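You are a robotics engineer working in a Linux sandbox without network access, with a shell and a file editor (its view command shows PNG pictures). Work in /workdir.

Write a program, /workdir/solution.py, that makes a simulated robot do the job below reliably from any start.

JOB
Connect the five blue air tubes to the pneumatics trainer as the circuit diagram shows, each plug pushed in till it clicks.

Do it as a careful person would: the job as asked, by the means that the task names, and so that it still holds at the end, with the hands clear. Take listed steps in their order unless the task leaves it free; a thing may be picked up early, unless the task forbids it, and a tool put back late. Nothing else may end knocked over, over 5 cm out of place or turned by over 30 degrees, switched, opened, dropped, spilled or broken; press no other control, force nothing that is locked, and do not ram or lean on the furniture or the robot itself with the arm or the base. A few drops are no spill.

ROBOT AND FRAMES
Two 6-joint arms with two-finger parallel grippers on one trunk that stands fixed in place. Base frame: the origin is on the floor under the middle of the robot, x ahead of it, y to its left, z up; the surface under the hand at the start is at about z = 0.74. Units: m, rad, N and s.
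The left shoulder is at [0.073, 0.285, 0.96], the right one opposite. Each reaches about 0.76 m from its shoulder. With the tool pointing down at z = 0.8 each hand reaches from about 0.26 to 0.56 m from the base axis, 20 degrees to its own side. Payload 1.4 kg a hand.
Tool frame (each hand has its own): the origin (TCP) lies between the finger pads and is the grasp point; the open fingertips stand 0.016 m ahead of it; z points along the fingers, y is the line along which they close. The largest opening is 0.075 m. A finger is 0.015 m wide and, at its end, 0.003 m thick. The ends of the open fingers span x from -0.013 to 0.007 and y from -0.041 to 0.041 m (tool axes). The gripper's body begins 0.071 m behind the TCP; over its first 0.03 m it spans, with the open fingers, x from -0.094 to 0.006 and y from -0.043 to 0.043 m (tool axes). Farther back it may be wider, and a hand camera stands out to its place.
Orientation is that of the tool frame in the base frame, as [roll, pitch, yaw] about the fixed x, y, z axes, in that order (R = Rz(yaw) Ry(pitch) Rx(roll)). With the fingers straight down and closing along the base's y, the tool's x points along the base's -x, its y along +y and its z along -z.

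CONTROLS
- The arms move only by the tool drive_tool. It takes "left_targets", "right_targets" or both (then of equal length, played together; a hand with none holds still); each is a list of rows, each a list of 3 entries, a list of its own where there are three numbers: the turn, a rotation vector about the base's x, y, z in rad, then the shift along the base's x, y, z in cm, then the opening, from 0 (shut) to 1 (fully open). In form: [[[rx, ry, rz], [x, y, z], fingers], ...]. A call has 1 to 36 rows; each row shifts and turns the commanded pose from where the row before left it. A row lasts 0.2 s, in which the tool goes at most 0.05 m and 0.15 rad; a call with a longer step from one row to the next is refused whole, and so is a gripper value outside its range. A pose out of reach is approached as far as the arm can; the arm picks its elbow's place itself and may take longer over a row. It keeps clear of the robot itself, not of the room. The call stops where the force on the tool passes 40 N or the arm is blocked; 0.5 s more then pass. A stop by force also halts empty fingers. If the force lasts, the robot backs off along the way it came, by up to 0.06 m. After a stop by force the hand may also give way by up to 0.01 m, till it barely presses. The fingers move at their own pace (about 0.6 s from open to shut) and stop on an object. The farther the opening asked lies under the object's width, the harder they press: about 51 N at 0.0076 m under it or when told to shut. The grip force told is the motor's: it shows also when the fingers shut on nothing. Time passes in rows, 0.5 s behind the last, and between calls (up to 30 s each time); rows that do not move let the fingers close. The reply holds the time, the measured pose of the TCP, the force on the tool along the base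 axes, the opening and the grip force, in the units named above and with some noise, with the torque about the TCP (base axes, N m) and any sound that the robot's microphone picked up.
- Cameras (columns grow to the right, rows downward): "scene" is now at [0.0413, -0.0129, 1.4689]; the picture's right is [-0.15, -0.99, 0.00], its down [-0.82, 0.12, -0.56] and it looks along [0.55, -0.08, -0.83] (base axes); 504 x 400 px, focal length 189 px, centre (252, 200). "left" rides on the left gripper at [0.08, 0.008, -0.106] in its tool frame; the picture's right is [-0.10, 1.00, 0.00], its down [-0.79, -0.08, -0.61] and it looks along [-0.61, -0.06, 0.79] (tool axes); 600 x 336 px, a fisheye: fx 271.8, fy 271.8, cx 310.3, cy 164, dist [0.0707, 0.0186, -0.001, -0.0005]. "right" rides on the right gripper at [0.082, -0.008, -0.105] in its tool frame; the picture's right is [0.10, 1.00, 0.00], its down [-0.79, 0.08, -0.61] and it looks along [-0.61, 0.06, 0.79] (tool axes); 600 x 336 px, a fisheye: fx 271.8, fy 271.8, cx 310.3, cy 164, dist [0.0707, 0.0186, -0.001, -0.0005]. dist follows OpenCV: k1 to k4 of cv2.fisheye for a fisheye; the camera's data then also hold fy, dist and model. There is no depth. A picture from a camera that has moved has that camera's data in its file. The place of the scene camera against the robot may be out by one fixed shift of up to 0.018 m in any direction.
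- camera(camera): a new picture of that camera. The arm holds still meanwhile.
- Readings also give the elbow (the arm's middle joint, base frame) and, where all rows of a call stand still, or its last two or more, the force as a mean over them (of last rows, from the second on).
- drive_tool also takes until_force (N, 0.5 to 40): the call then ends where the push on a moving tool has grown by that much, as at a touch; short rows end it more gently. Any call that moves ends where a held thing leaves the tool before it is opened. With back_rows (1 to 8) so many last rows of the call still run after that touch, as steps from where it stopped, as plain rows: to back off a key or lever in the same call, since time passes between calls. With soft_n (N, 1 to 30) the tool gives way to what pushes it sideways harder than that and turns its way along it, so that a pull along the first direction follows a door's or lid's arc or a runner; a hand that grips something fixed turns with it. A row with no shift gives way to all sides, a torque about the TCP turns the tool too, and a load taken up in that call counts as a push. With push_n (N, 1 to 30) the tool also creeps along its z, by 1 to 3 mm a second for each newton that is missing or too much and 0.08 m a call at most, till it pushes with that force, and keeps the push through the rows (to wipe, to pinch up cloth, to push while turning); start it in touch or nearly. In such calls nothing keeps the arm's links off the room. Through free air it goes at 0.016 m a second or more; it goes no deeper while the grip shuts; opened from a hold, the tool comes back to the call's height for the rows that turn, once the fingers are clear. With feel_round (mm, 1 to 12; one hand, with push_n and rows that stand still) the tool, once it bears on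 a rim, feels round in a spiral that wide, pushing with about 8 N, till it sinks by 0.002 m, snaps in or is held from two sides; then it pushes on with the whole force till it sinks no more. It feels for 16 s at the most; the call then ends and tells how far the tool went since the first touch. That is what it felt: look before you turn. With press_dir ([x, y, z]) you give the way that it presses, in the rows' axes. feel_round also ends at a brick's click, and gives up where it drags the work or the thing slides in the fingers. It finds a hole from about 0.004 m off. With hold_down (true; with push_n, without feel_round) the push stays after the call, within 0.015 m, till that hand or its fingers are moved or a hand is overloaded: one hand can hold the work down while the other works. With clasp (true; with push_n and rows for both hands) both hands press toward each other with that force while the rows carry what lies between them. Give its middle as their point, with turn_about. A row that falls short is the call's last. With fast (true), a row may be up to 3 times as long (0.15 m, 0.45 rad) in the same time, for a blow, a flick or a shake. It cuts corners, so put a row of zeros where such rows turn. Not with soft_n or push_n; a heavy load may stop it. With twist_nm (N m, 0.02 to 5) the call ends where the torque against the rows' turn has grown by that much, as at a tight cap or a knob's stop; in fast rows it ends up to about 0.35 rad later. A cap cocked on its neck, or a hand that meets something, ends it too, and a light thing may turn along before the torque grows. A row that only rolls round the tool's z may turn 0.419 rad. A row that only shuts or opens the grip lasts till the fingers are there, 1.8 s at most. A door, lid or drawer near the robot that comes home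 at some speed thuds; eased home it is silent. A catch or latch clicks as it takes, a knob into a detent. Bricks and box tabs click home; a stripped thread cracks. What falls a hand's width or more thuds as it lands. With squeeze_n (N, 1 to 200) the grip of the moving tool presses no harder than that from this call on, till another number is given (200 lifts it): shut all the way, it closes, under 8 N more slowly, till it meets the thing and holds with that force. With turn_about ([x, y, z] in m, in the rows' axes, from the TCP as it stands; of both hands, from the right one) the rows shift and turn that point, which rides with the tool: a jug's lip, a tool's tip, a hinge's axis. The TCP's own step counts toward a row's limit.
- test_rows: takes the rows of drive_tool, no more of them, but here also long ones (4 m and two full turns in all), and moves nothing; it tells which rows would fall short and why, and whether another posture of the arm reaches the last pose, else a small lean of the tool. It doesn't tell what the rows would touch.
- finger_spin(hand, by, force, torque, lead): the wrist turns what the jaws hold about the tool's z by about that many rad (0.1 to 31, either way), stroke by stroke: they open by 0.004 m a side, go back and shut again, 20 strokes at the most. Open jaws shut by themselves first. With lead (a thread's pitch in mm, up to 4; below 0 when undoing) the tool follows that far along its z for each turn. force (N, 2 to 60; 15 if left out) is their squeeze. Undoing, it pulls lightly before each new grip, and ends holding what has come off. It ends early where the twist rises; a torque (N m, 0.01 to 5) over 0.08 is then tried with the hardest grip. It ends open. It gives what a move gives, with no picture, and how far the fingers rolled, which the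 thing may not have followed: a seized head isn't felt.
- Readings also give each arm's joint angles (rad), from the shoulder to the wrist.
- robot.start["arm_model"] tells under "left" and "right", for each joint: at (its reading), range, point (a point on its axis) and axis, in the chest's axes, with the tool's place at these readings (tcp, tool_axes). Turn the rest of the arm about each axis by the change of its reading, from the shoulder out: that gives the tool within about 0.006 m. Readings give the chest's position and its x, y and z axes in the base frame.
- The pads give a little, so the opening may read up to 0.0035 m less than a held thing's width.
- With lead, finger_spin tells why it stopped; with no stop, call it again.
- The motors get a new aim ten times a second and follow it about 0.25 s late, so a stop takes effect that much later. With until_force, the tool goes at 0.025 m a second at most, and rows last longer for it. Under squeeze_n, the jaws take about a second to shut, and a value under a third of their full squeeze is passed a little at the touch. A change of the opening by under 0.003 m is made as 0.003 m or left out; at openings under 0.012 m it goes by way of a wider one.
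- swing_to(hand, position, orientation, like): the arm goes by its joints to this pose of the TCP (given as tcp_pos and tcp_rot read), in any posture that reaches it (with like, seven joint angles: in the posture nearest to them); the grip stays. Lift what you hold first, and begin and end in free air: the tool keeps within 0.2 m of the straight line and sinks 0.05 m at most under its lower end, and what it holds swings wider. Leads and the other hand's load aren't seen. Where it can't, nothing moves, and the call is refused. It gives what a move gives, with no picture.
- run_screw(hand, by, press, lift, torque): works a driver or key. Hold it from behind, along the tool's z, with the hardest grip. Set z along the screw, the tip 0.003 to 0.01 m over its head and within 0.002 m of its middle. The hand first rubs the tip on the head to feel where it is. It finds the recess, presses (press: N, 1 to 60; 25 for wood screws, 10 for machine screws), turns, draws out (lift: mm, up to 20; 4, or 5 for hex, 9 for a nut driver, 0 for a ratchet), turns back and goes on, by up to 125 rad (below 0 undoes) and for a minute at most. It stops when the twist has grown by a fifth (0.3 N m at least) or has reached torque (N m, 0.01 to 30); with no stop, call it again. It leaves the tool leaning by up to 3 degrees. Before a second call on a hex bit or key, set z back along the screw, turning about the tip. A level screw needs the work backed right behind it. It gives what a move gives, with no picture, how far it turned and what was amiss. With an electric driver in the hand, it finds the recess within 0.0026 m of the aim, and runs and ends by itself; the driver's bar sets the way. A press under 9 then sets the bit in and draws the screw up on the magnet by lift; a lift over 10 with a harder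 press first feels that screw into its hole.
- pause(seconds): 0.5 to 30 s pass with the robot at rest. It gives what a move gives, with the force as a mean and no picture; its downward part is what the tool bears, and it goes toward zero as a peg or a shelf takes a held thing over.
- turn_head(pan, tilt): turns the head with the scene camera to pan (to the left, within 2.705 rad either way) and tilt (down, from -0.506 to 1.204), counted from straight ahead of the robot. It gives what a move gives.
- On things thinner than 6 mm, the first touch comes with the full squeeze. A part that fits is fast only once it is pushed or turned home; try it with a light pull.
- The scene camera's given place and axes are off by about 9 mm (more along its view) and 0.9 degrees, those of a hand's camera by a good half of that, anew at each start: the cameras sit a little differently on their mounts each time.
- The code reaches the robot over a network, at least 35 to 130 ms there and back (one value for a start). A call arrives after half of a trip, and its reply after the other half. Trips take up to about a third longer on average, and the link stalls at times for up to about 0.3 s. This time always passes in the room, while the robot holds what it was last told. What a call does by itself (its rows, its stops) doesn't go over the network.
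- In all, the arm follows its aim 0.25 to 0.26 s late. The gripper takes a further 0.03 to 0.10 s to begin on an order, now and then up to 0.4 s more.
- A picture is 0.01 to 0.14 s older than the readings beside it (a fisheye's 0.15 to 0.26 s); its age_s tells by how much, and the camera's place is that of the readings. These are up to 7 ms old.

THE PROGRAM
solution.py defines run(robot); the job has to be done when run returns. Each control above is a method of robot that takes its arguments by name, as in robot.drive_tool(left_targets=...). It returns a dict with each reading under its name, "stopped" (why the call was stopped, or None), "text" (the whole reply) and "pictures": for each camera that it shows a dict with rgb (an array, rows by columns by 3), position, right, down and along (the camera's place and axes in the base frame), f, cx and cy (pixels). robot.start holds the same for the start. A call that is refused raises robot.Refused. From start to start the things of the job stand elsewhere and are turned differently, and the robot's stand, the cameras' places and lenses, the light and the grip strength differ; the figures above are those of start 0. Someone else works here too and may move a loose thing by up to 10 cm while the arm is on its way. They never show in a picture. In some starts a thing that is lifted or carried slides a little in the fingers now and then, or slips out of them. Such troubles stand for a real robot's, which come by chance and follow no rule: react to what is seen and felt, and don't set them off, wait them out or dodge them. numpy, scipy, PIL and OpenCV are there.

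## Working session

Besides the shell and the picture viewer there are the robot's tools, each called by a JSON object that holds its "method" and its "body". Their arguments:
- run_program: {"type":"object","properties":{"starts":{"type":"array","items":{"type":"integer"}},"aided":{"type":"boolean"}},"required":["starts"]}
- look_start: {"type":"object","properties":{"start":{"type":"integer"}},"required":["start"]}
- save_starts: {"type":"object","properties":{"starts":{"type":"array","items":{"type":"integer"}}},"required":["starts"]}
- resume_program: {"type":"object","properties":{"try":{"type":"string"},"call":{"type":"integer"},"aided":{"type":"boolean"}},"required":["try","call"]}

Start 0 reads:
clock: 0.0
left_tcp_pos: [0.2745, 0.0133, 1.0078]
left_tcp_rot: [-3.122, 0.009, 3.136]
left_ft_force: [0.6, 0.3, -0.2]
left_moment: [-0.03, 0.02, 0.0]
left_opening: 0.0749
left_grip_force: 0.0
left_joint angles: [0.834, 0.447, 0.0, 1.164, 1.51, 1.564, 0.831]
left_elbow: [0.15, 0.201, 1.1982]
right_tcp_pos: [0.3291, -0.2213, 1.0065]
right_tcp_rot: [3.137, 0.007, 3.135]
right_ft_force: [0.1, 0.2, -0.1]
right_moment: [0.0, 0.0, -0.02]
right_opening: 0.0749
right_grip_force: 0.1
right_joint angles: [0.244, 0.19, 0.0, 1.51, 1.433, 1.567, 0.251]
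right_elbow: [0.1279, -0.283, 1.219]
chest position: [-0.0001, 0.0001, 0.9599]
chest axes: [[1.0, -0.0004, 0.0], [0.0004, 1.0, 0.0], [0.0, 0.0, 1.0]]
head pan, tilt: [-0.147, 0.977]
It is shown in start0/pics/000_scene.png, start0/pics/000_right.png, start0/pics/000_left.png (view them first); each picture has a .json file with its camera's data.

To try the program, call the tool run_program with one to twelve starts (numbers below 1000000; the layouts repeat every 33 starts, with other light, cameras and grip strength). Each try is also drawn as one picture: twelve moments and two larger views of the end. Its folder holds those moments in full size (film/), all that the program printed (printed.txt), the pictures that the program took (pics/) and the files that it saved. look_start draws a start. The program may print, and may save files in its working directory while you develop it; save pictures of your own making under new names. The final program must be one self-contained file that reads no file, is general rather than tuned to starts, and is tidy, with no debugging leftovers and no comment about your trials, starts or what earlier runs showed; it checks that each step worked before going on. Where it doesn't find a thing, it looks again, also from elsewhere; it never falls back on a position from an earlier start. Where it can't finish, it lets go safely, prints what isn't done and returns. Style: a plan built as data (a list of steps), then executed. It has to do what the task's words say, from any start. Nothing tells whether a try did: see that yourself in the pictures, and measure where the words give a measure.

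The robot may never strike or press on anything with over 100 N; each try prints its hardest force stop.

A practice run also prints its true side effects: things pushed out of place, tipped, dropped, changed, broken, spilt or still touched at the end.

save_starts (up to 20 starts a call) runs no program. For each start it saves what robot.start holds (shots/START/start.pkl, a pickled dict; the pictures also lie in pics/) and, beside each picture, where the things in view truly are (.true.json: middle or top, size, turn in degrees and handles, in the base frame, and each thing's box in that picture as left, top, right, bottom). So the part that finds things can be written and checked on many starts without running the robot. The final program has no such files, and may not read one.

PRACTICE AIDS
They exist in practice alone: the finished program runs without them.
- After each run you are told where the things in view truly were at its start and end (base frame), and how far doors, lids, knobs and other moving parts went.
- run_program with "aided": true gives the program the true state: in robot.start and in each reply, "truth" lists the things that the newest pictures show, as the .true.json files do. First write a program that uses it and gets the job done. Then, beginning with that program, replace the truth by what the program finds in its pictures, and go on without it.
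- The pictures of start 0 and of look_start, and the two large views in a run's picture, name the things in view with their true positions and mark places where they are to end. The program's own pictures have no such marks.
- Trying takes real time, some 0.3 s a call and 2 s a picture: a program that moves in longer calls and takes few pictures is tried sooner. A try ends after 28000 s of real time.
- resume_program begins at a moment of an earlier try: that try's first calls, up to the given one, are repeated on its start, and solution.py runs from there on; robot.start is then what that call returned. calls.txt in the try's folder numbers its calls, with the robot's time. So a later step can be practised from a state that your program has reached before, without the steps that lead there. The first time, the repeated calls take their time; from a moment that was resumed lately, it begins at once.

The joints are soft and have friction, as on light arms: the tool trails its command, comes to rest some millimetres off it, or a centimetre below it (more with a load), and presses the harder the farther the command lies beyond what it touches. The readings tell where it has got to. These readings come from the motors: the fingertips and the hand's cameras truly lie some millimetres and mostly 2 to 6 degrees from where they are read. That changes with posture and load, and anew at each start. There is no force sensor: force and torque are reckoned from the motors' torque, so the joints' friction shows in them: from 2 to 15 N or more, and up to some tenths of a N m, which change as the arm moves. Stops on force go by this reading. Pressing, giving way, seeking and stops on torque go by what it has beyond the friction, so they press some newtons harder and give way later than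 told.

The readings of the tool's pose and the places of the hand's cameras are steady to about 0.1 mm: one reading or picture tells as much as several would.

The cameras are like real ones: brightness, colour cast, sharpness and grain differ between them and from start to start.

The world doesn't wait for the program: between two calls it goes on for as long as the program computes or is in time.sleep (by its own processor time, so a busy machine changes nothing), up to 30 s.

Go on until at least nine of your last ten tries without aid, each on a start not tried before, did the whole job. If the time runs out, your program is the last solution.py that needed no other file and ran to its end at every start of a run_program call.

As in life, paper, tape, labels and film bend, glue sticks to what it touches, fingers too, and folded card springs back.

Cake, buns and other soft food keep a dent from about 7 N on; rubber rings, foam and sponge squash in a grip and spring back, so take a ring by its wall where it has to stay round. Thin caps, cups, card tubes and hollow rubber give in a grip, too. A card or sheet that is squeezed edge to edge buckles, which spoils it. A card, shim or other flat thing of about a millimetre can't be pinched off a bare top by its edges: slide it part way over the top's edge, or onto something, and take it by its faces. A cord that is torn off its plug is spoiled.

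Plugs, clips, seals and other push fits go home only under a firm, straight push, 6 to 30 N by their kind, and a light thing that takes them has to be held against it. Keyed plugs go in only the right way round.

```bash
cd /workdir; ls -laR . | head -50; cat start0/pics/*.json; nproc; free -g; python3 -c "import cv2, numpy, scipy; print(cv2.__version__, numpy.__version__, scipy.__version__)"
```

```text
.:
total 16
drwxr-xr-x  4 agent agent 4096 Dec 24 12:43 .
drwxr-xr-x 22 root  root  4096 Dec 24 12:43 ..
drwxr-xr-x  2 agent agent 4096 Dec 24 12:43 pics
drwxr-xr-x  3 agent agent 4096 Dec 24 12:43 start0

./pics:
total 8
drwxr-xr-x 2 agent agent 4096 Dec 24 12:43 .
drwxr-xr-x 4 agent agent 4096 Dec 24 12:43 ..

./start0:
total 12
drwxr-xr-x 3 agent agent 4096 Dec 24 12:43 .
drwxr-xr-x 4 agent agent 4096 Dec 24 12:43 ..
drwxr-xr-x 2 agent agent 4096 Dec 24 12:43 pics

./start0/pics:
total 824
drwxr-xr-x 2 agent agent   4096 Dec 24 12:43 .
drwxr-xr-x 3 agent agent   4096 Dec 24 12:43 ..
-rw-r--r-- 1 agent agent    274 Jan  1  1970 000_left.json
-rw-r--r-- 1 agent agent 274725 Jan  1  1970 000_left.png
-rw-r--r-- 1 agent agent    274 Jan  1  1970 000_right.json
-rw-r--r-- 1 agent agent 264028 Jan  1  1970 000_right.png
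-rw-r--r-- 1 agent agent    198 Jan  1  1970 000_scene.json
-rw-r--r-- 1 agent agent 274523 Jan  1  1970 000_scene.png
{"position": [0.194, 0.0235, 1.1132], "right": [0.103, 0.9945, -0.0195], "down": [0.7817, -0.0688, 0.6199], "along": [0.6151, -0.0791, -0.7845], "f": 271.8, "cx": 310.3, "cy": 164.0, "fy": 271.8, "dist": [0.0707, 0.0186, -0.001, -0.0005], "model": "fisheye", "age_s": 0.221}{"position": [0.2467, -0.2278, 1.1102], "right": [-0.0896, 0.996, 0.0039], "down": [0.7834, 0.0681, 0.6178], "along": [0.6151, 0.0584, -0.7864], "f": 271.8, "cx": 310.3, "cy": 164.0, "fy": 271.8, "dist": [0.0707, 0.0186, -0.001, -0.0005], "model": "fisheye", "age_s": 0.187}{"position": [0.0413, -0.0129, 1.4689], "right": [-0.146, -0.9893, 0.0], "down": [-0.8198, 0.121, -0.5597], "along": [0.5537, -0.0817, -0.8287], "f": 188.6, "cx": 252.0, "cy": 200.0, "age_s": 0.069}2
               total        used        free      shared  buff/cache   available
Mem:               3           0           3           0           0           3
Swap:              0           0           0
4.12.0 2.3.5 1.16.1
```

View /workdir/start0/pics/000_scene.png

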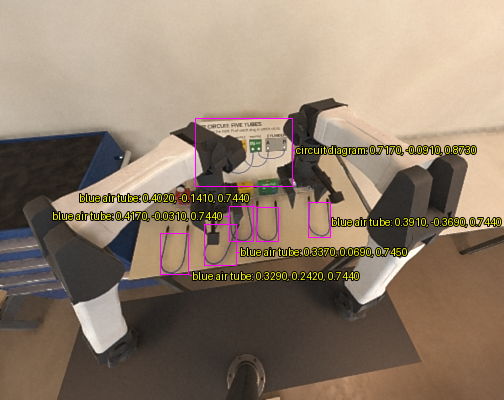

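View /workdir/start0/pics/000_right.png

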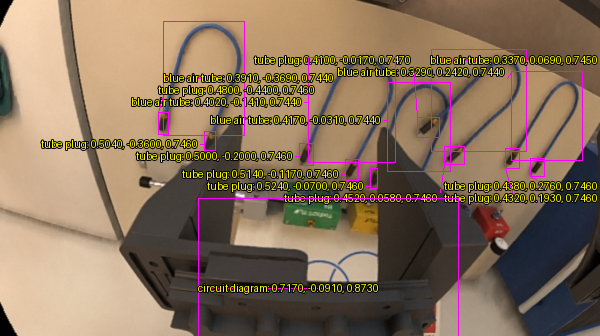

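View /workdir/start0/pics/000_left.png

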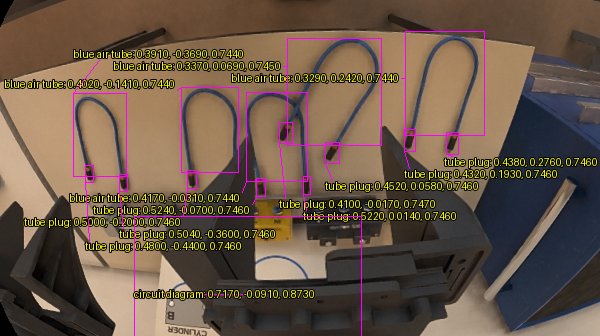

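{"method": "save_starts", "body": {"starts": [0,1,2,3,4,5,6,7,8,9,10,11]}}

```text
shots/0: start.pkl, pics/000_scene.true.json, pics/000_right.true.json, pics/000_left.true.json
shots/1: start.pkl, pics/000_scene.true.json, pics/000_right.true.json, pics/000_left.true.json
shots/2: start.pkl, pics/000_scene.true.json, pics/000_right.true.json, pics/000_left.true.json
shots/3: start.pkl, pics/000_scene.true.json, pics/000_right.true.json, pics/000_left.true.json
shots/4: start.pkl, pics/000_scene.true.json, pics/000_right.true.json, pics/000_left.true.json
shots/5: start.pkl, pics/000_scene.true.json, pics/000_right.true.json, pics/000_left.true.json
shots/6: start.pkl, pics/000_scene.true.json, pics/000_right.true.json, pics/000_left.true.json
shots/7: start.pkl, pics/000_scene.true.json, pics/000_right.true.json, pics/000_left.true.json
shots/8: start.pkl, pics/000_scene.true.json, pics/000_right.true.json, pics/000_left.true.json
shots/9: start.pkl, pics/000_scene.true.json, pics/000_right.true.json, pics/000_left.true.json
shots/10: start.pkl, pics/000_scene.true.json, pics/000_right.true.json, pics/000_left.true.json
shots/11: start.pkl, pics/000_scene.true.json, pics/000_right.true.json, pics/000_left.true.json
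```

{"method": "look_start", "body": {"start": 1}}

```text
clock: 0.0
left_tcp_pos: [0.3039, 0.1393, 1.0068]
left_tcp_rot: [3.138, 0.0, 3.138]
left_ft_force: [-0.2, -0.2, -0.7]
left_moment: [-0.01, -0.01, 0.01]
left_opening: 0.0749
left_grip_force: 0.1
left_joint angles: [0.511, 0.229, 0.0, 1.464, 1.452, 1.574, 0.508]
left_elbow: [0.13, 0.2611, 1.217]
right_tcp_pos: [0.2974, -0.1508, 1.0069]
right_tcp_rot: [3.138, -0.003, -3.14]
right_ft_force: [-0.2, 0.4, -0.6]
right_moment: [-0.01, 0.01, 0.0]
right_opening: 0.0749
right_grip_force: 0.1
right_joint angles: [0.485, 0.183, 0.0, 1.52, 1.44, 1.566, 0.483]
right_elbow: [0.1199, -0.268, 1.2199]
chest position: [0.0, 0.0001, 0.9601]
chest axes: [[1.0, -0.0004, 0.0], [0.0004, 1.0, 0.0], [0.0, 0.0, 1.0]]
head pan, tilt: [0.033, 1.117]
pictures: runs/002_start1/pics/000_scene.png, runs/002_start1/pics/000_right.png, runs/002_start1/pics/000_left.png
```

```bash
cd /workdir; ls -R shots/0 runs; cat shots/0/pics/000_scene.true.json; echo; cat shots/0/pics/000_left.true.json; python3 -c "
import pickle
s=pickle.load(open('shots/0/start.pkl','rb'))
for k,v in s.items():
    if k=='pictures':
        for c,p in v.items(): print(c,{a:(b if a!='rgb' else b.shape) for a,b in p.items()})
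    else: print(k,v)
"
```

```text
runs:
002_start1

runs/002_start1:
pics

runs/002_start1/pics:
000_left.json
000_left.png
000_right.json
000_right.png
000_scene.json
000_scene.png

shots/0:
pics
start.pkl

shots/0/pics:
000_left.json
000_left.png
000_left.true.json
000_right.json
000_right.png
000_right.true.json
000_scene.json
000_scene.png
000_scene.true.json
{"time_s": 0.0, "things": [{"name": "blue air tube", "centre": [0.329, 0.242, 0.744], "corners": [[0.413, 0.194, 0.746], [0.42, 0.278, 0.746], [0.273, 0.275, 0.743], [0.268, 0.218, 0.743]], "top_z": 0.746, "box": [160, 233, 188, 274]}, {"name": "tube plug", "centre": [0.438, 0.276, 0.746], "size": [0.012, 0.012, 0.042], "yaw": -94.0, "tilt": 90, "foot_top_z": [0.74, 0.752]}, {"name": "tube plug", "centre": [0.432, 0.193, 0.746], "size": [0.012, 0.012, 0.042], "yaw": -94.0, "tilt": 90, "foot_top_z": [0.74, 0.752]}, {"name": "blue air tube", "centre": [0.337, 0.069, 0.745], "corners": [[0.394, -0.008, 0.748], [0.436, 0.067, 0.746], [0.299, 0.122, 0.743], [0.27, 0.072, 0.744]], "top_z": 0.749, "box": [204, 224, 236, 265]}, {"name": "tube plug", "centre": [0.452, 0.058, 0.746], "size": [0.012, 0.012, 0.042], "yaw": -116.0, "tilt": 90, "foot_top_z": [0.74, 0.752]}, {"name": "tube plug", "centre": [0.41, -0.017, 0.747], "size": [0.012, 0.012, 0.042], "yaw": -117.0, "tilt": 86, "foot_top_z": [0.739, 0.755]}, {"name": "blue air tube", "centre": [0.417, -0.031, 0.744], "corners": [[0.358, -0.063, 0.743], [0.506, -0.071, 0.746], [0.503, 0.013, 0.746], [0.357, -0.005, 0.743]], "top_z": 0.746, "box": [229, 206, 253, 241]}, {"name": "tube plug", "centre": [0.522, 0.014, 0.746], "size": [0.012, 0.012, 0.042], "yaw": -88.0, "tilt": 90, "foot_top_z": [0.74, 0.752]}, {"name": "tube plug", "centre": [0.524, -0.07, 0.746], "size":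 [0.012, 0.012, 0.042], "yaw": -88.0, "tilt": 90, "foot_top_z": [0.74, 0.752]}, {"name": "blue air tube", "centre": [0.402, -0.141, 0.744], "corners": [[0.481, -0.197, 0.746], [0.496, -0.114, 0.746], [0.349, -0.103, 0.743], [0.338, -0.16, 0.743]], "top_z": 0.746, "box": [256, 207, 278, 241]}, {"name": "tube plug", "centre": [0.514, -0.117, 0.746], "size": [0.012, 0.012, 0.042], "yaw": -100.0, "tilt": 90, "foot_top_z": [0.74, 0.752]}, {"name": "tube plug", "centre": [0.5, -0.2, 0.746], "size": [0.012, 0.012, 0.042], "yaw": -100.0, "tilt": 90, "foot_top_z": [0.74, 0.752]}, {"name": "blue air tube", "centre": [0.391, -0.369, 0.744], "corners": [[0.462, -0.435, 0.746], [0.486, -0.354, 0.746], [0.342, -0.325, 0.743], [0.325, -0.38, 0.743]], "top_z": 0.746, "box": [308, 202, 330, 237]}, {"name": "tube plug", "centre": [0.504, -0.36, 0.746], "size": [0.012, 0.012, 0.042], "yaw": -107.0, "tilt": 90, "foot_top_z": [0.74, 0.752]}, {"name": "tube plug", "centre": [0.48, -0.44, 0.746], "size": [0.012, 0.012, 0.042], "yaw": -107.0, "tilt": 90, "foot_top_z": [0.74, 0.752]}, {"name": "circuit diagram", "centre": [0.717, -0.091, 0.873], "size": [0.42, 0.193, 0.265], "yaw": -93.0, "tilt": 0, "foot_top_z": [0.74, 1.005], "box": [195, 118, 292, 186]}]}
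{"time_s": 0.0, "things": [{"name": "blue air tube", "centre": [0.329, 0.242, 0.744], "corners": [[0.413, 0.194, 0.746], [0.42, 0.278, 0.746], [0.273, 0.275, 0.743], [0.268, 0.218, 0.743]], "top_z": 0.746, "box": [405, 31, 484, 135]}, {"name": "tube plug", "centre": [0.438, 0.276, 0.746], "size": [0.012, 0.012, 0.042], "yaw": -94.0, "tilt": 90, "foot_top_z": [0.74, 0.752], "box": [446, 132, 458, 154]}, {"name": "tube plug", "centre": [0.432, 0.193, 0.746], "size": [0.012, 0.012, 0.042], "yaw": -94.0, "tilt": 90, "foot_top_z": [0.74, 0.752], "box": [404, 129, 415, 151]}, {"name": "blue air tube", "centre": [0.337, 0.069, 0.745], "corners": [[0.394, -0.008, 0.748], [0.436, 0.067, 0.746], [0.299, 0.122, 0.743], [0.27, 0.072, 0.744]], "top_z": 0.749, "box": [287, 38, 381, 145]}, {"name": "tube plug", "centre": [0.452, 0.058, 0.746], "size": [0.012, 0.012, 0.042], "yaw": -116.0, "tilt": 90, "foot_top_z": [0.74, 0.752], "box": [325, 142, 339, 163]}, {"name": "tube plug", "centre": [0.41, -0.017, 0.747], "size": [0.012, 0.012, 0.042], "yaw": -117.0, "tilt": 86, "foot_top_z": [0.739, 0.755], "box": [279, 122, 292, 143]}, {"name": "blue air tube", "centre": [0.417, -0.031, 0.744], "corners": [[0.358, -0.063, 0.743], [0.506, -0.071, 0.746], [0.503, 0.013, 0.746], [0.357, -0.005, 0.743]], "top_z": 0.746, "box": [246, 92, 307, 181]}, {"name": "tube plug", "centre": [0.522, 0.014, 0.746], "size": [0.012, 0.012, 0.042], "yaw": -88.0, "tilt": 90, "foot_top_z": [0.74, 0.752], "box": [303, 176, 310, 194]}, {"name": "tube plug", "centre": [0.524, -0.07, 0.746], "size": [0.012, 0.012, 0.042], "yaw": -88.0, "tilt": 90, "foot_top_z": [0.74, 0.752], "box": [256, 178, 265, 196]}, {"name": "blue air tube", "centre": [0.402, -0.141, 0.744], "corners": [[0.481, -0.197, 0.746], [0.496, -0.114, 0.746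], [0.349, -0.103, 0.743], [0.338, -0.16, 0.743]], "top_z": 0.746, "box": [181, 87, 238, 172]}, {"name": "tube plug", "centre": [0.514, -0.117, 0.746], "size": [0.012, 0.012, 0.042], "yaw": -100.0, "tilt": 90, "foot_top_z": [0.74, 0.752]}, {"name": "tube plug", "centre": [0.5, -0.2, 0.746], "size": [0.012, 0.012, 0.042], "yaw": -100.0, "tilt": 90, "foot_top_z": [0.74, 0.752], "box": [187, 170, 196, 188]}, {"name": "blue air tube", "centre": [0.391, -0.369, 0.744], "corners": [[0.462, -0.435, 0.746], [0.486, -0.354, 0.746], [0.342, -0.325, 0.743], [0.325, -0.38, 0.743]], "top_z": 0.746, "box": [73, 93, 126, 176]}, {"name": "tube plug", "centre": [0.504, -0.36, 0.746], "size": [0.012, 0.012, 0.042], "yaw": -107.0, "tilt": 90, "foot_top_z": [0.74, 0.752], "box": [119, 174, 127, 191]}, {"name": "tube plug", "centre": [0.48, -0.44, 0.746], "size": [0.012, 0.012, 0.042], "yaw": -107.0, "tilt": 90, "foot_top_z": [0.74, 0.752], "box": [85, 165, 93, 182]}, {"name": "circuit diagram", "centre": [0.717, -0.091, 0.873], "size": [0.42, 0.193, 0.265], "yaw": -93.0, "tilt": 0, "foot_top_z": [0.74, 1.005], "box": [134, 216, 361, 376]}]}stopped None
text clock: 0.0
left_tcp_pos: [0.2745, 0.0133, 1.0078]
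left_tcp_rot: [-3.122, 0.009, 3.136]
left_ft_force: [0.6, 0.3, -0.2]
left_moment: [-0.03, 0.02, 0.0]
left_opening: 0.0749
left_grip_force: 0.0
left_joint angles: [0.834, 0.447, 0.0, 1.164, 1.51, 1.564, 0.831]
left_elbow: [0.15, 0.201, 1.1982]
right_tcp_pos: [0.3291, -0.2213, 1.0065]
right_tcp_rot: [3.137, 0.007, 3.135]
right_ft_force: [0.1, 0.2, -0.1]
right_moment: [0.0, 0.0, -0.02]
right_opening: 0.0749
right_grip_force: 0.1
right_joint angles: [0.244, 0.19, 0.0, 1.51, 1.433, 1.567, 0.251]
right_elbow: [0.1279, -0.283, 1.219]
chest position: [-0.0001, 0.0001, 0.9599]
chest axes: [[1.0, -0.0004, 0.0], [0.0004, 1.0, 0.0], [0.0, 0.0, 1.0]]
head pan, tilt: [-0.147, 0.977]
clock 0.0
left_tcp_pos [0.2745, 0.0133, 1.0078]
left_tcp_rot [-3.122, 0.009, 3.136]
left_ft_force [0.6, 0.3, -0.2]
left_moment [-0.03, 0.02, 0.0]
left_opening 0.0749
left_grip_force 0.0
left_joint angles [0.834, 0.447, 0.0, 1.164, 1.51, 1.564, 0.831]
left_elbow [0.15, 0.201, 1.1982]
right_tcp_pos [0.3291, -0.2213, 1.0065]
right_tcp_rot [3.137, 0.007, 3.135]
right_ft_force [0.1, 0.2, -0.1]
right_moment [0.0, 0.0, -0.02]
right_opening 0.0749
right_grip_force 0.1
right_joint angles [0.244, 0.19, 0.0, 1.51, 1.433, 1.567, 0.251]
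right_elbow [0.1279, -0.283, 1.219]
chest position [-0.0001, 0.0001, 0.9599]
chest axes [[1.0, -0.0004, 0.0], [0.0004, 1.0, 0.0], [0.0, 0.0, 1.0]]
head pan, tilt [-0.147, 0.977]
scene {'position': array([ 0.0413, -0.0129,  1.4689]), 'right': array([-0.146 , -0.9893,  0.    ]), 'down': array([-0.8198,  0.121 , -0.5597]), 'along': array([ 0.5537, -0.0817, -0.8287]), 'f': 188.6, 'cx': 252.0, 'cy': 200.0, 'age_s': 0.069, 'rgb': (400, 504, 3)}
right {'position': array([ 0.2467, -0.2278,  1.1102]), 'right': array([-0.0896,  0.996 ,  0.0039]), 'down': array([0.7834, 0.0681, 0.6178]), 'along': array([ 0.6151,  0.0584, -0.7864]), 'f': 271.8, 'cx': 310.3, 'cy': 164.0, 'fy': 271.8, 'dist': array([ 0.0707,  0.0186, -0.001 , -0.0005]), 'model': 'fisheye', 'age_s': 0.187, 'rgb': (336, 600, 3)}
left {'position': array([0.194 , 0.0235, 1.1132]), 'right': array([ 0.103 ,  0.9945, -0.0195]), 'down': array([ 0.7817, -0.0688,  0.6199]), 'along': array([ 0.6151, -0.0791, -0.7845]), 'f': 271.8, 'cx': 310.3, 'cy': 164.0, 'fy': 271.8, 'dist': array([ 0.0707,  0.0186, -0.001 , -0.0005]), 'model': 'fisheye', 'age_s': 0.221, 'rgb': (336, 600, 3)}
arm_model {'left': {'at': [0.83427, 0.44646, 0.0, 1.16396, 1.51041, 1.56399, 0.83008], 'range': [[-2.58309, 3.01942], [-1.53589, 2.05949], [0.0, 0.0], [0.03491, 3.05433], [-1.53589, 1.53589], [0.03491, 3.10669], [-2.05949, 2.05949]], 'point': [[0.06, 0.3, -0.0409], [0.0734, 0.2852, 0.0], [0.0734, 0.2852, 0.0], [0.15, 0.2007, 0.2381], [0.316, 0.0176, 0.2884], [0.3436, -0.0128, 0.2152], [0.3174, 0.0158, 0.1791]], 'axis': [[0.0, 0.0, -1.0], [0.7408, 0.6717, 0.0], [0.0, 0.0, 0.0], [0.7408, 0.6717, 0.0], [0.7408, 0.6717, 0.0], [0.6716, -0.7406, 0.0207], [-0.0089, 0.0199, 0.9998]], 'slides': [False, False, False, False, False, False, False], 'tcp': [0.2746, 0.0134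, 0.0477], 'tool_axes': [[-1.0, 0.0042, -0.009], [0.0044, 0.9998, -0.0198], [0.0089, -0.0199, -0.9998]]}, 'right': {'at': [0.24435, 0.19094, 0.0, 1.50901, 1.43309, 1.56765, 0.2508], 'range': [[-2.58309, 3.01942], [-1.53589, 2.05949], [0.0, 0.0], [0.03491, 3.05433], [-1.53589, 1.53589], [0.03491, 3.10669], [-2.05949, 2.05949]], 'point': [[0.06, -0.3, -0.0409], [0.0794, -0.2951, 0.0], [0.0794, -0.2951, 0.0], [0.128, -0.283, 0.2592], [0.3712, -0.2224, 0.2872], [0.4102, -0.2127, 0.2135], [0.3721, -0.2221, 0.1779]], 'axis': [[0.0, 0.0, 1.0], [-0.2418, 0.9703, 0.0], [0.0, 0.0, 0.0], [-0.2418, 0.9703, 0.0], [-0.2418, 0.9703, 0.0], [-0.9703, -0.2418, -0.0087], [0.0077, 0.0051, -1.0]], 'slides': [False, False, False, False, False, False, False], 'tcp': [0.3292, -0.2211, 0.0466], 'tool_axes': [[-1.0, 0.0065, -0.0077], [0.0065, 1.0, 0.0052], [0.0077, 0.0051, -1.0]]}}
```

View /workdir/runs/002_start1/pics/000_scene.png

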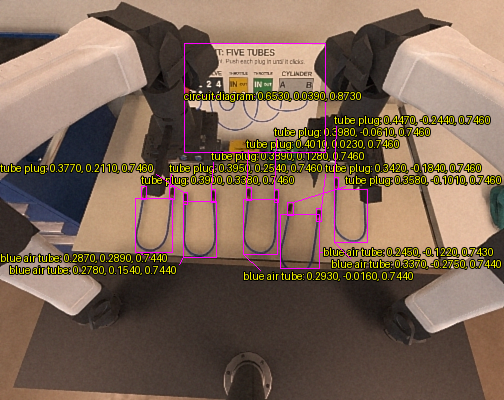

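```bash
cd /workdir; mkdir -p v; python3 -c "
import pickle,cv2,numpy as np
ims=[]
for i in range(12):
    s=pickle.load(open(f'shots/{i}/start.pkl','rb'))
    p=s['pictures']['scene']; print(i,p['f'],p['position'],p['rgb'].shape,s['pictures']['left']['f'],s['pictures']['left']['rgb'].shape, s['head pan, tilt'])
    ims.append(p['rgb'][:,:,::-1])
cv2.imwrite('v/a.png',np.vstack([np.hstack(ims[i*3:i*3+3]) for i in range(2)]))
cv2.imwrite('v/b.png',np.vstack([np.hstack(ims[6+i*3:6+i*3+3]) for i in range(2)]))
cv2.imwrite('v/c.png',cv2.resize(ims[1],None,fx=3,fy=3,interpolation=cv2.INTER_CUBIC))
"
```

```text
0 188.6 [ 0.0413 -0.0129  1.4689] (400, 504, 3) 271.8 (336, 600, 3) [-0.147, 0.977]
1 257.7 [0.0294 0.0025 1.4574] (400, 504, 3) 271.8 (336, 600, 3) [0.033, 1.117]
2 196.3 [ 3.3000e-02 -3.0000e-04  1.4604e+00] (400, 504, 3) 271.8 (336, 600, 3) [-0.003, 1.079]
3 188.7 [ 3.2400e-02 -7.0000e-04  1.4597e+00] (400, 504, 3) 271.8 (336, 600, 3) [-0.009, 1.087]
4 202.0 [0.0297 0.0072 1.4579] (400, 504, 3) 271.8 (336, 600, 3) [0.096, 1.11]
5 252.2 [0.0292 0.0103 1.4577] (400, 504, 3) 271.8 (336, 600, 3) [0.136, 1.112]
6 194.3 [0.0276 0.0178 1.4576] (400, 504, 3) 271.8 (336, 600, 3) [0.237, 1.114]
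7 255.6 [ 0.0398 -0.003   1.4664] (400, 504, 3) 271.8 (336, 600, 3) [-0.035, 1.005]
8 218.4 [0.0324 0.0037 1.4598] (400, 504, 3) 271.8 (336, 600, 3) [0.047, 1.086]
9 249.3 [ 0.0284 -0.0209  1.4589] (400, 504, 3) 271.8 (336, 600, 3) [-0.272, 1.098]
10 210.6 [ 0.0315 -0.0148  1.4602] (400, 504, 3) 271.8 (336, 600, 3) [-0.188, 1.08]
11 193.9 [ 0.0315 -0.017   1.4605] (400, 504, 3) 271.8 (336, 600, 3) [-0.216, 1.077]
```

View /workdir/v/a.png

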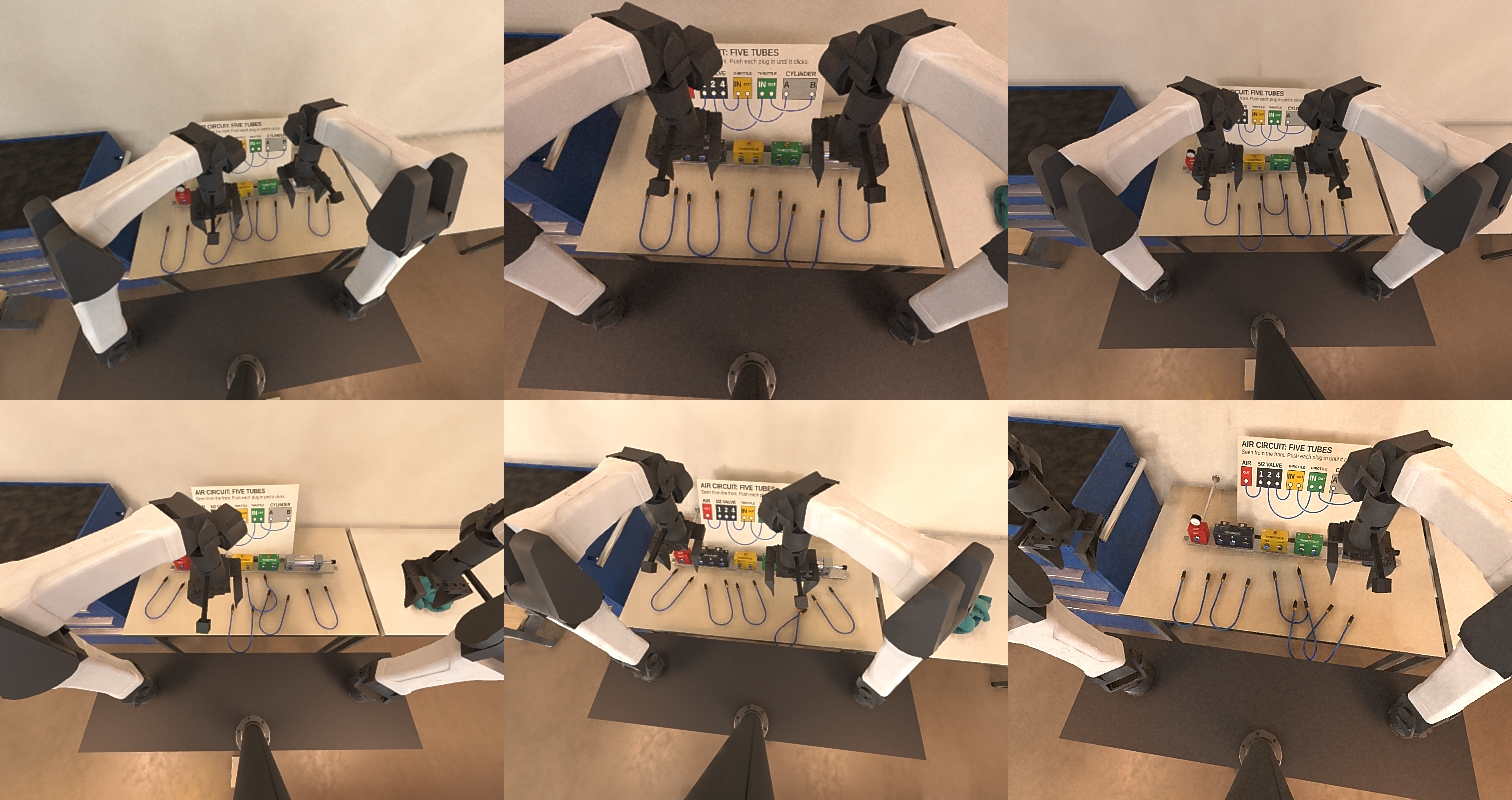

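View /workdir/v/c.png

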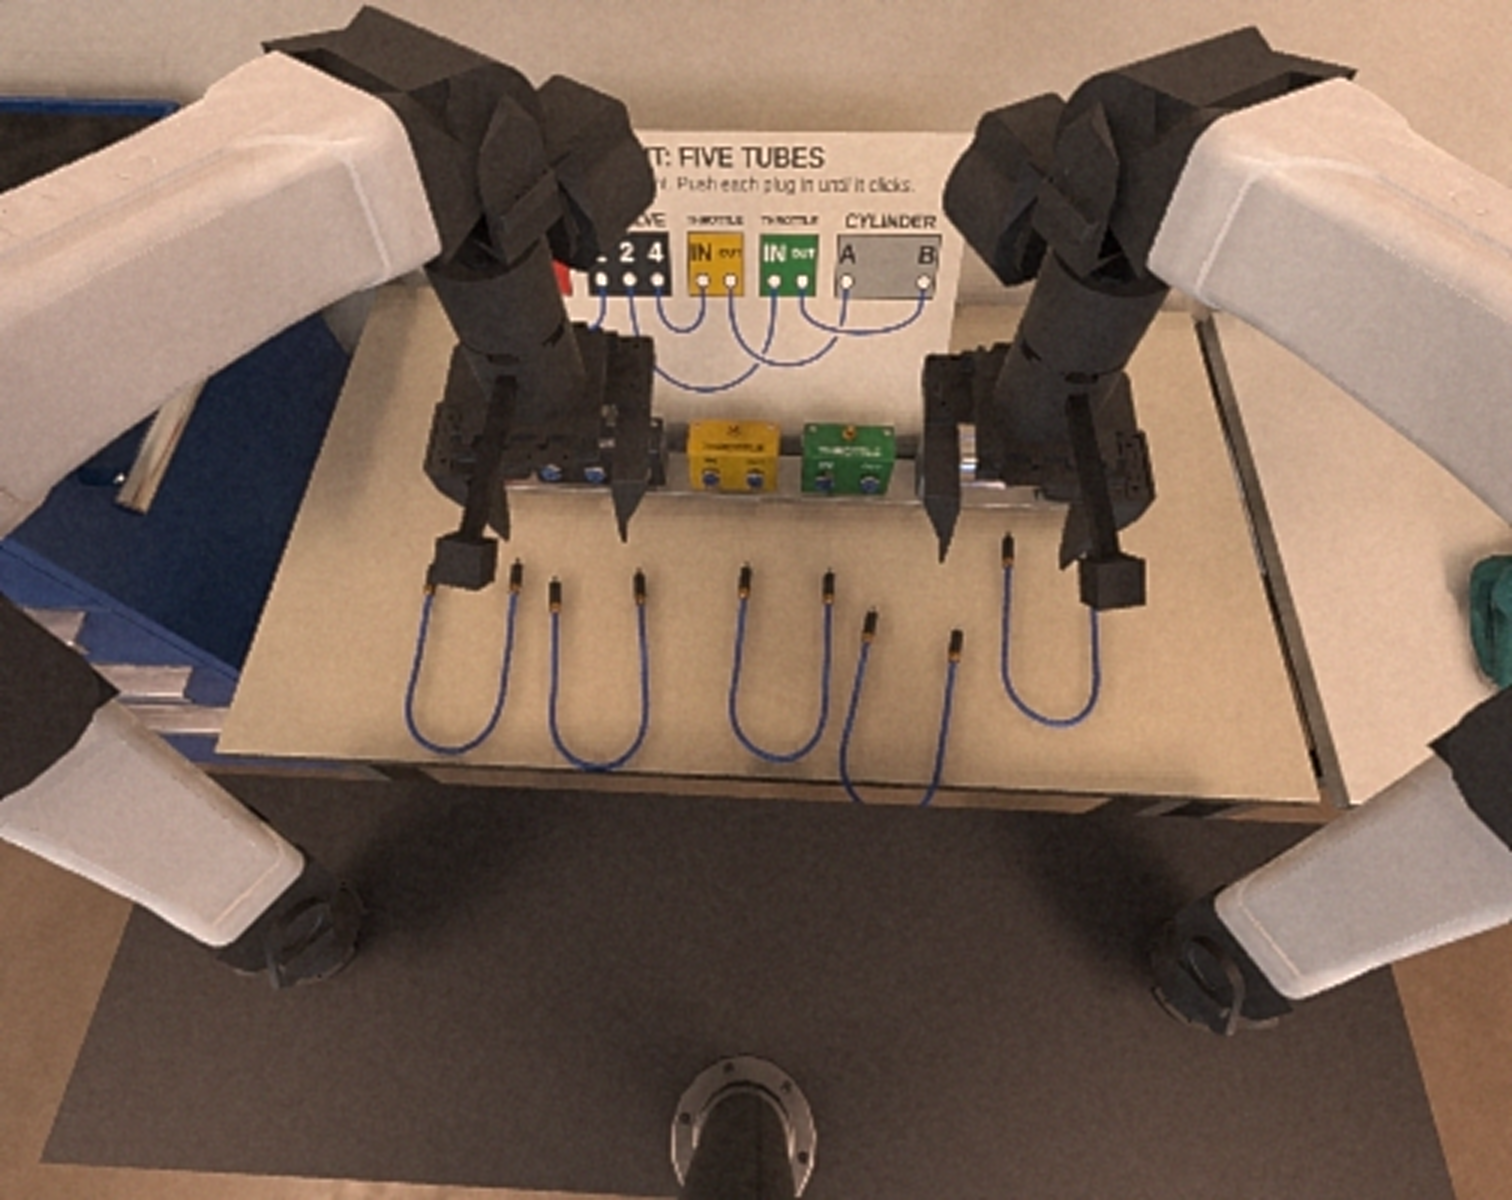

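View /workdir/v/b.png

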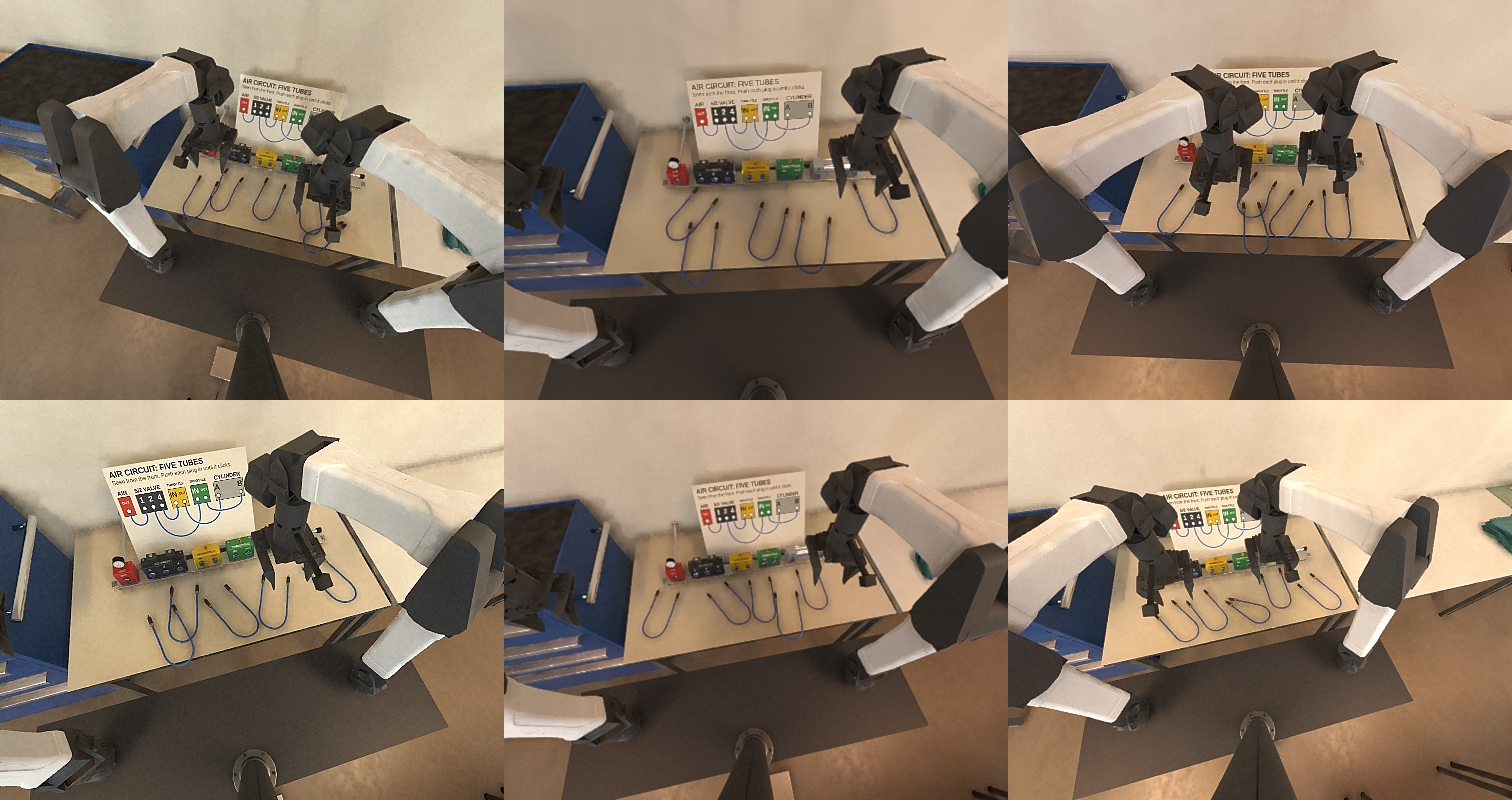

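{"method": "save_starts", "body": {"starts": [12,13,14,15,16,17,18,19,20,21,22,23,24,25,26,27,28,29,30,31]}}

```text
shots/12: start.pkl, pics/000_scene.true.json, pics/000_right.true.json, pics/000_left.true.json
shots/13: start.pkl, pics/000_scene.true.json, pics/000_right.true.json, pics/000_left.true.json
shots/14: start.pkl, pics/000_scene.true.json, pics/000_right.true.json, pics/000_left.true.json
shots/15: start.pkl, pics/000_scene.true.json, pics/000_right.true.json, pics/000_left.true.json
shots/16: start.pkl, pics/000_scene.true.json, pics/000_right.true.json, pics/000_left.true.json
shots/17: start.pkl, pics/000_scene.true.json, pics/000_right.true.json, pics/000_left.true.json
shots/18: start.pkl, pics/000_scene.true.json, pics/000_right.true.json, pics/000_left.true.json
shots/19: start.pkl, pics/000_scene.true.json, pics/000_right.true.json, pics/000_left.true.json
shots/20: start.pkl, pics/000_scene.true.json, pics/000_right.true.json, pics/000_left.true.json
shots/21: start.pkl, pics/000_scene.true.json, pics/000_right.true.json, pics/000_left.true.json
shots/22: start.pkl, pics/000_scene.true.json, pics/000_right.true.json, pics/000_left.true.json
shots/23: start.pkl, pics/000_scene.true.json, pics/000_right.true.json, pics/000_left.true.json
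shots/24: start.pkl, pics/000_scene.true.json, pics/000_right.true.json, pics/000_left.true.json
shots/25: start.pkl, pics/000_scene.true.json, pics/000_right.true.json, pics/000_left.true.json
shots/26: start.pkl, pics/000_scene.true.json, pics/000_right.true.json, pics/000_left.true.json
shots/27: start.pkl, pics/000_scene.true.json, pics/000_right.true.json, pics/000_left.true.json
shots/28: start.pkl, pics/000_scene.true.json, pics/000_right.true.json, pics/000_left.true.json
shots/29: start.pkl, pics/000_scene.true.json, pics/000_right.true.json, pics/000_left.true.json
shots/30: start.pkl, pics/000_scene.true.json, pics/000_right.true.json, pics/000_left.true.json
shots/31: start.pkl, pics/000_scene.true.json, pics/000_right.true.json, pics/000_left.true.json
```

{"method": "save_starts", "body": {"starts": [32,33,34]}}

```text
shots/32: start.pkl, pics/000_scene.true.json, pics/000_right.true.json, pics/000_left.true.json
shots/33: start.pkl, pics/000_scene.true.json, pics/000_right.true.json, pics/000_left.true.json
shots/34: start.pkl, pics/000_scene.true.json, pics/000_right.true.json, pics/000_left.true.json
```

```bash
cd /workdir; cat > stats.py <<'E'
import pickle,json,numpy as np,cv2
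ims=[]
for i in range(35):
    s=pickle.load(open(f'shots/{i}/start.pkl','rb'))
    T={}
    for c in ['scene','left','right']:
        for t in json.load(open(f'shots/{i}/pics/000_{c}.true.json'))['things']:
            T[(t['name'],tuple(t['centre']))]=t
    names=set(k[0] for k in T)
    d=[t for k,t in T.items() if k[0]=='circuit diagram']
    pl=[t for k,t in T.items() if k[0]=='tube plug']
    print(i,names-{'circuit diagram','tube plug','blue air tube'},d[0]['centre'],d[0]['yaw'],d[0]['size'],d[0]['foot_top_z'],len(pl),'L',s['left_tcp_pos'],'R',s['right_tcp_pos'],s['chest position'])
    print('    ',' '.join(f"({t['centre'][0]:.2f},{t['centre'][1]:.2f},{t['centre'][2]:.3f},{t['yaw']+90:.0f},{t['tilt']})" for t in pl))
    ims.append(s['pictures']['scene']['rgb'][:,:,::-1])
for k in range(2):
    cv2.imwrite(f'v/s{k}.png',np.vstack([np.hstack([im[20:320] for im in ims[12+k*12+i*3:12+k*12+i*3+3]]+[np.zeros((300,504,3),np.uint8)]*(3-len(ims[12+k*12+i*3:12+k*12+i*3+3]))) for i in range(4)]))
E
python3 stats.py
```

```text
0 set() [0.717, -0.091, 0.873] -93.0 [0.42, 0.193, 0.265] [0.74, 1.005] 10 L [0.2745, 0.0133, 1.0078] R [0.3291, -0.2213, 1.0065] [-0.0001, 0.0001, 0.9599]
     (0.44,0.28,0.746,-4,90) (0.43,0.19,0.746,-4,90) (0.45,0.06,0.746,-26,90) (0.41,-0.02,0.747,-27,86) (0.52,0.01,0.746,2,90) (0.52,-0.07,0.746,2,90) (0.51,-0.12,0.746,-10,90) (0.50,-0.20,0.746,-10,90) (0.50,-0.36,0.746,-17,90) (0.48,-0.44,0.746,-17,90)
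1 set() [0.653, 0.039, 0.873] -88.0 [0.42, 0.193, 0.265] [0.74, 1.005] 10 L [0.3039, 0.1393, 1.0068] R [0.2974, -0.1508, 1.0069] [0.0, 0.0001, 0.9601]
     (0.39,0.34,0.746,3,90) (0.40,0.25,0.746,3,90) (0.38,0.21,0.746,8,90) (0.39,0.13,0.746,8,90) (0.40,0.02,0.746,-2,90) (0.40,-0.06,0.746,-2,90) (0.36,-0.10,0.746,-11,90) (0.34,-0.18,0.746,-11,90) (0.45,-0.24,0.746,-6,90) (0.44,-0.33,0.746,-6,90)Traceback (most recent call last):
  File "/workdir/stats.py", line 12, in <module>
    print(i,names-{'circuit diagram','tube plug','blue air tube'},d[0]['centre'],d[0]['yaw'],d[0]['size'],d[0]['foot_top_z'],len(pl),'L',s['left_tcp_pos'],'R',s['right_tcp_pos'],s['chest position'])
                                                                  ~^^^
IndexError: list index out of range
```

View /workdir/v/s0.png

```text
The path /workdir/v/s0.png does not exist. Please provide a valid path.
```

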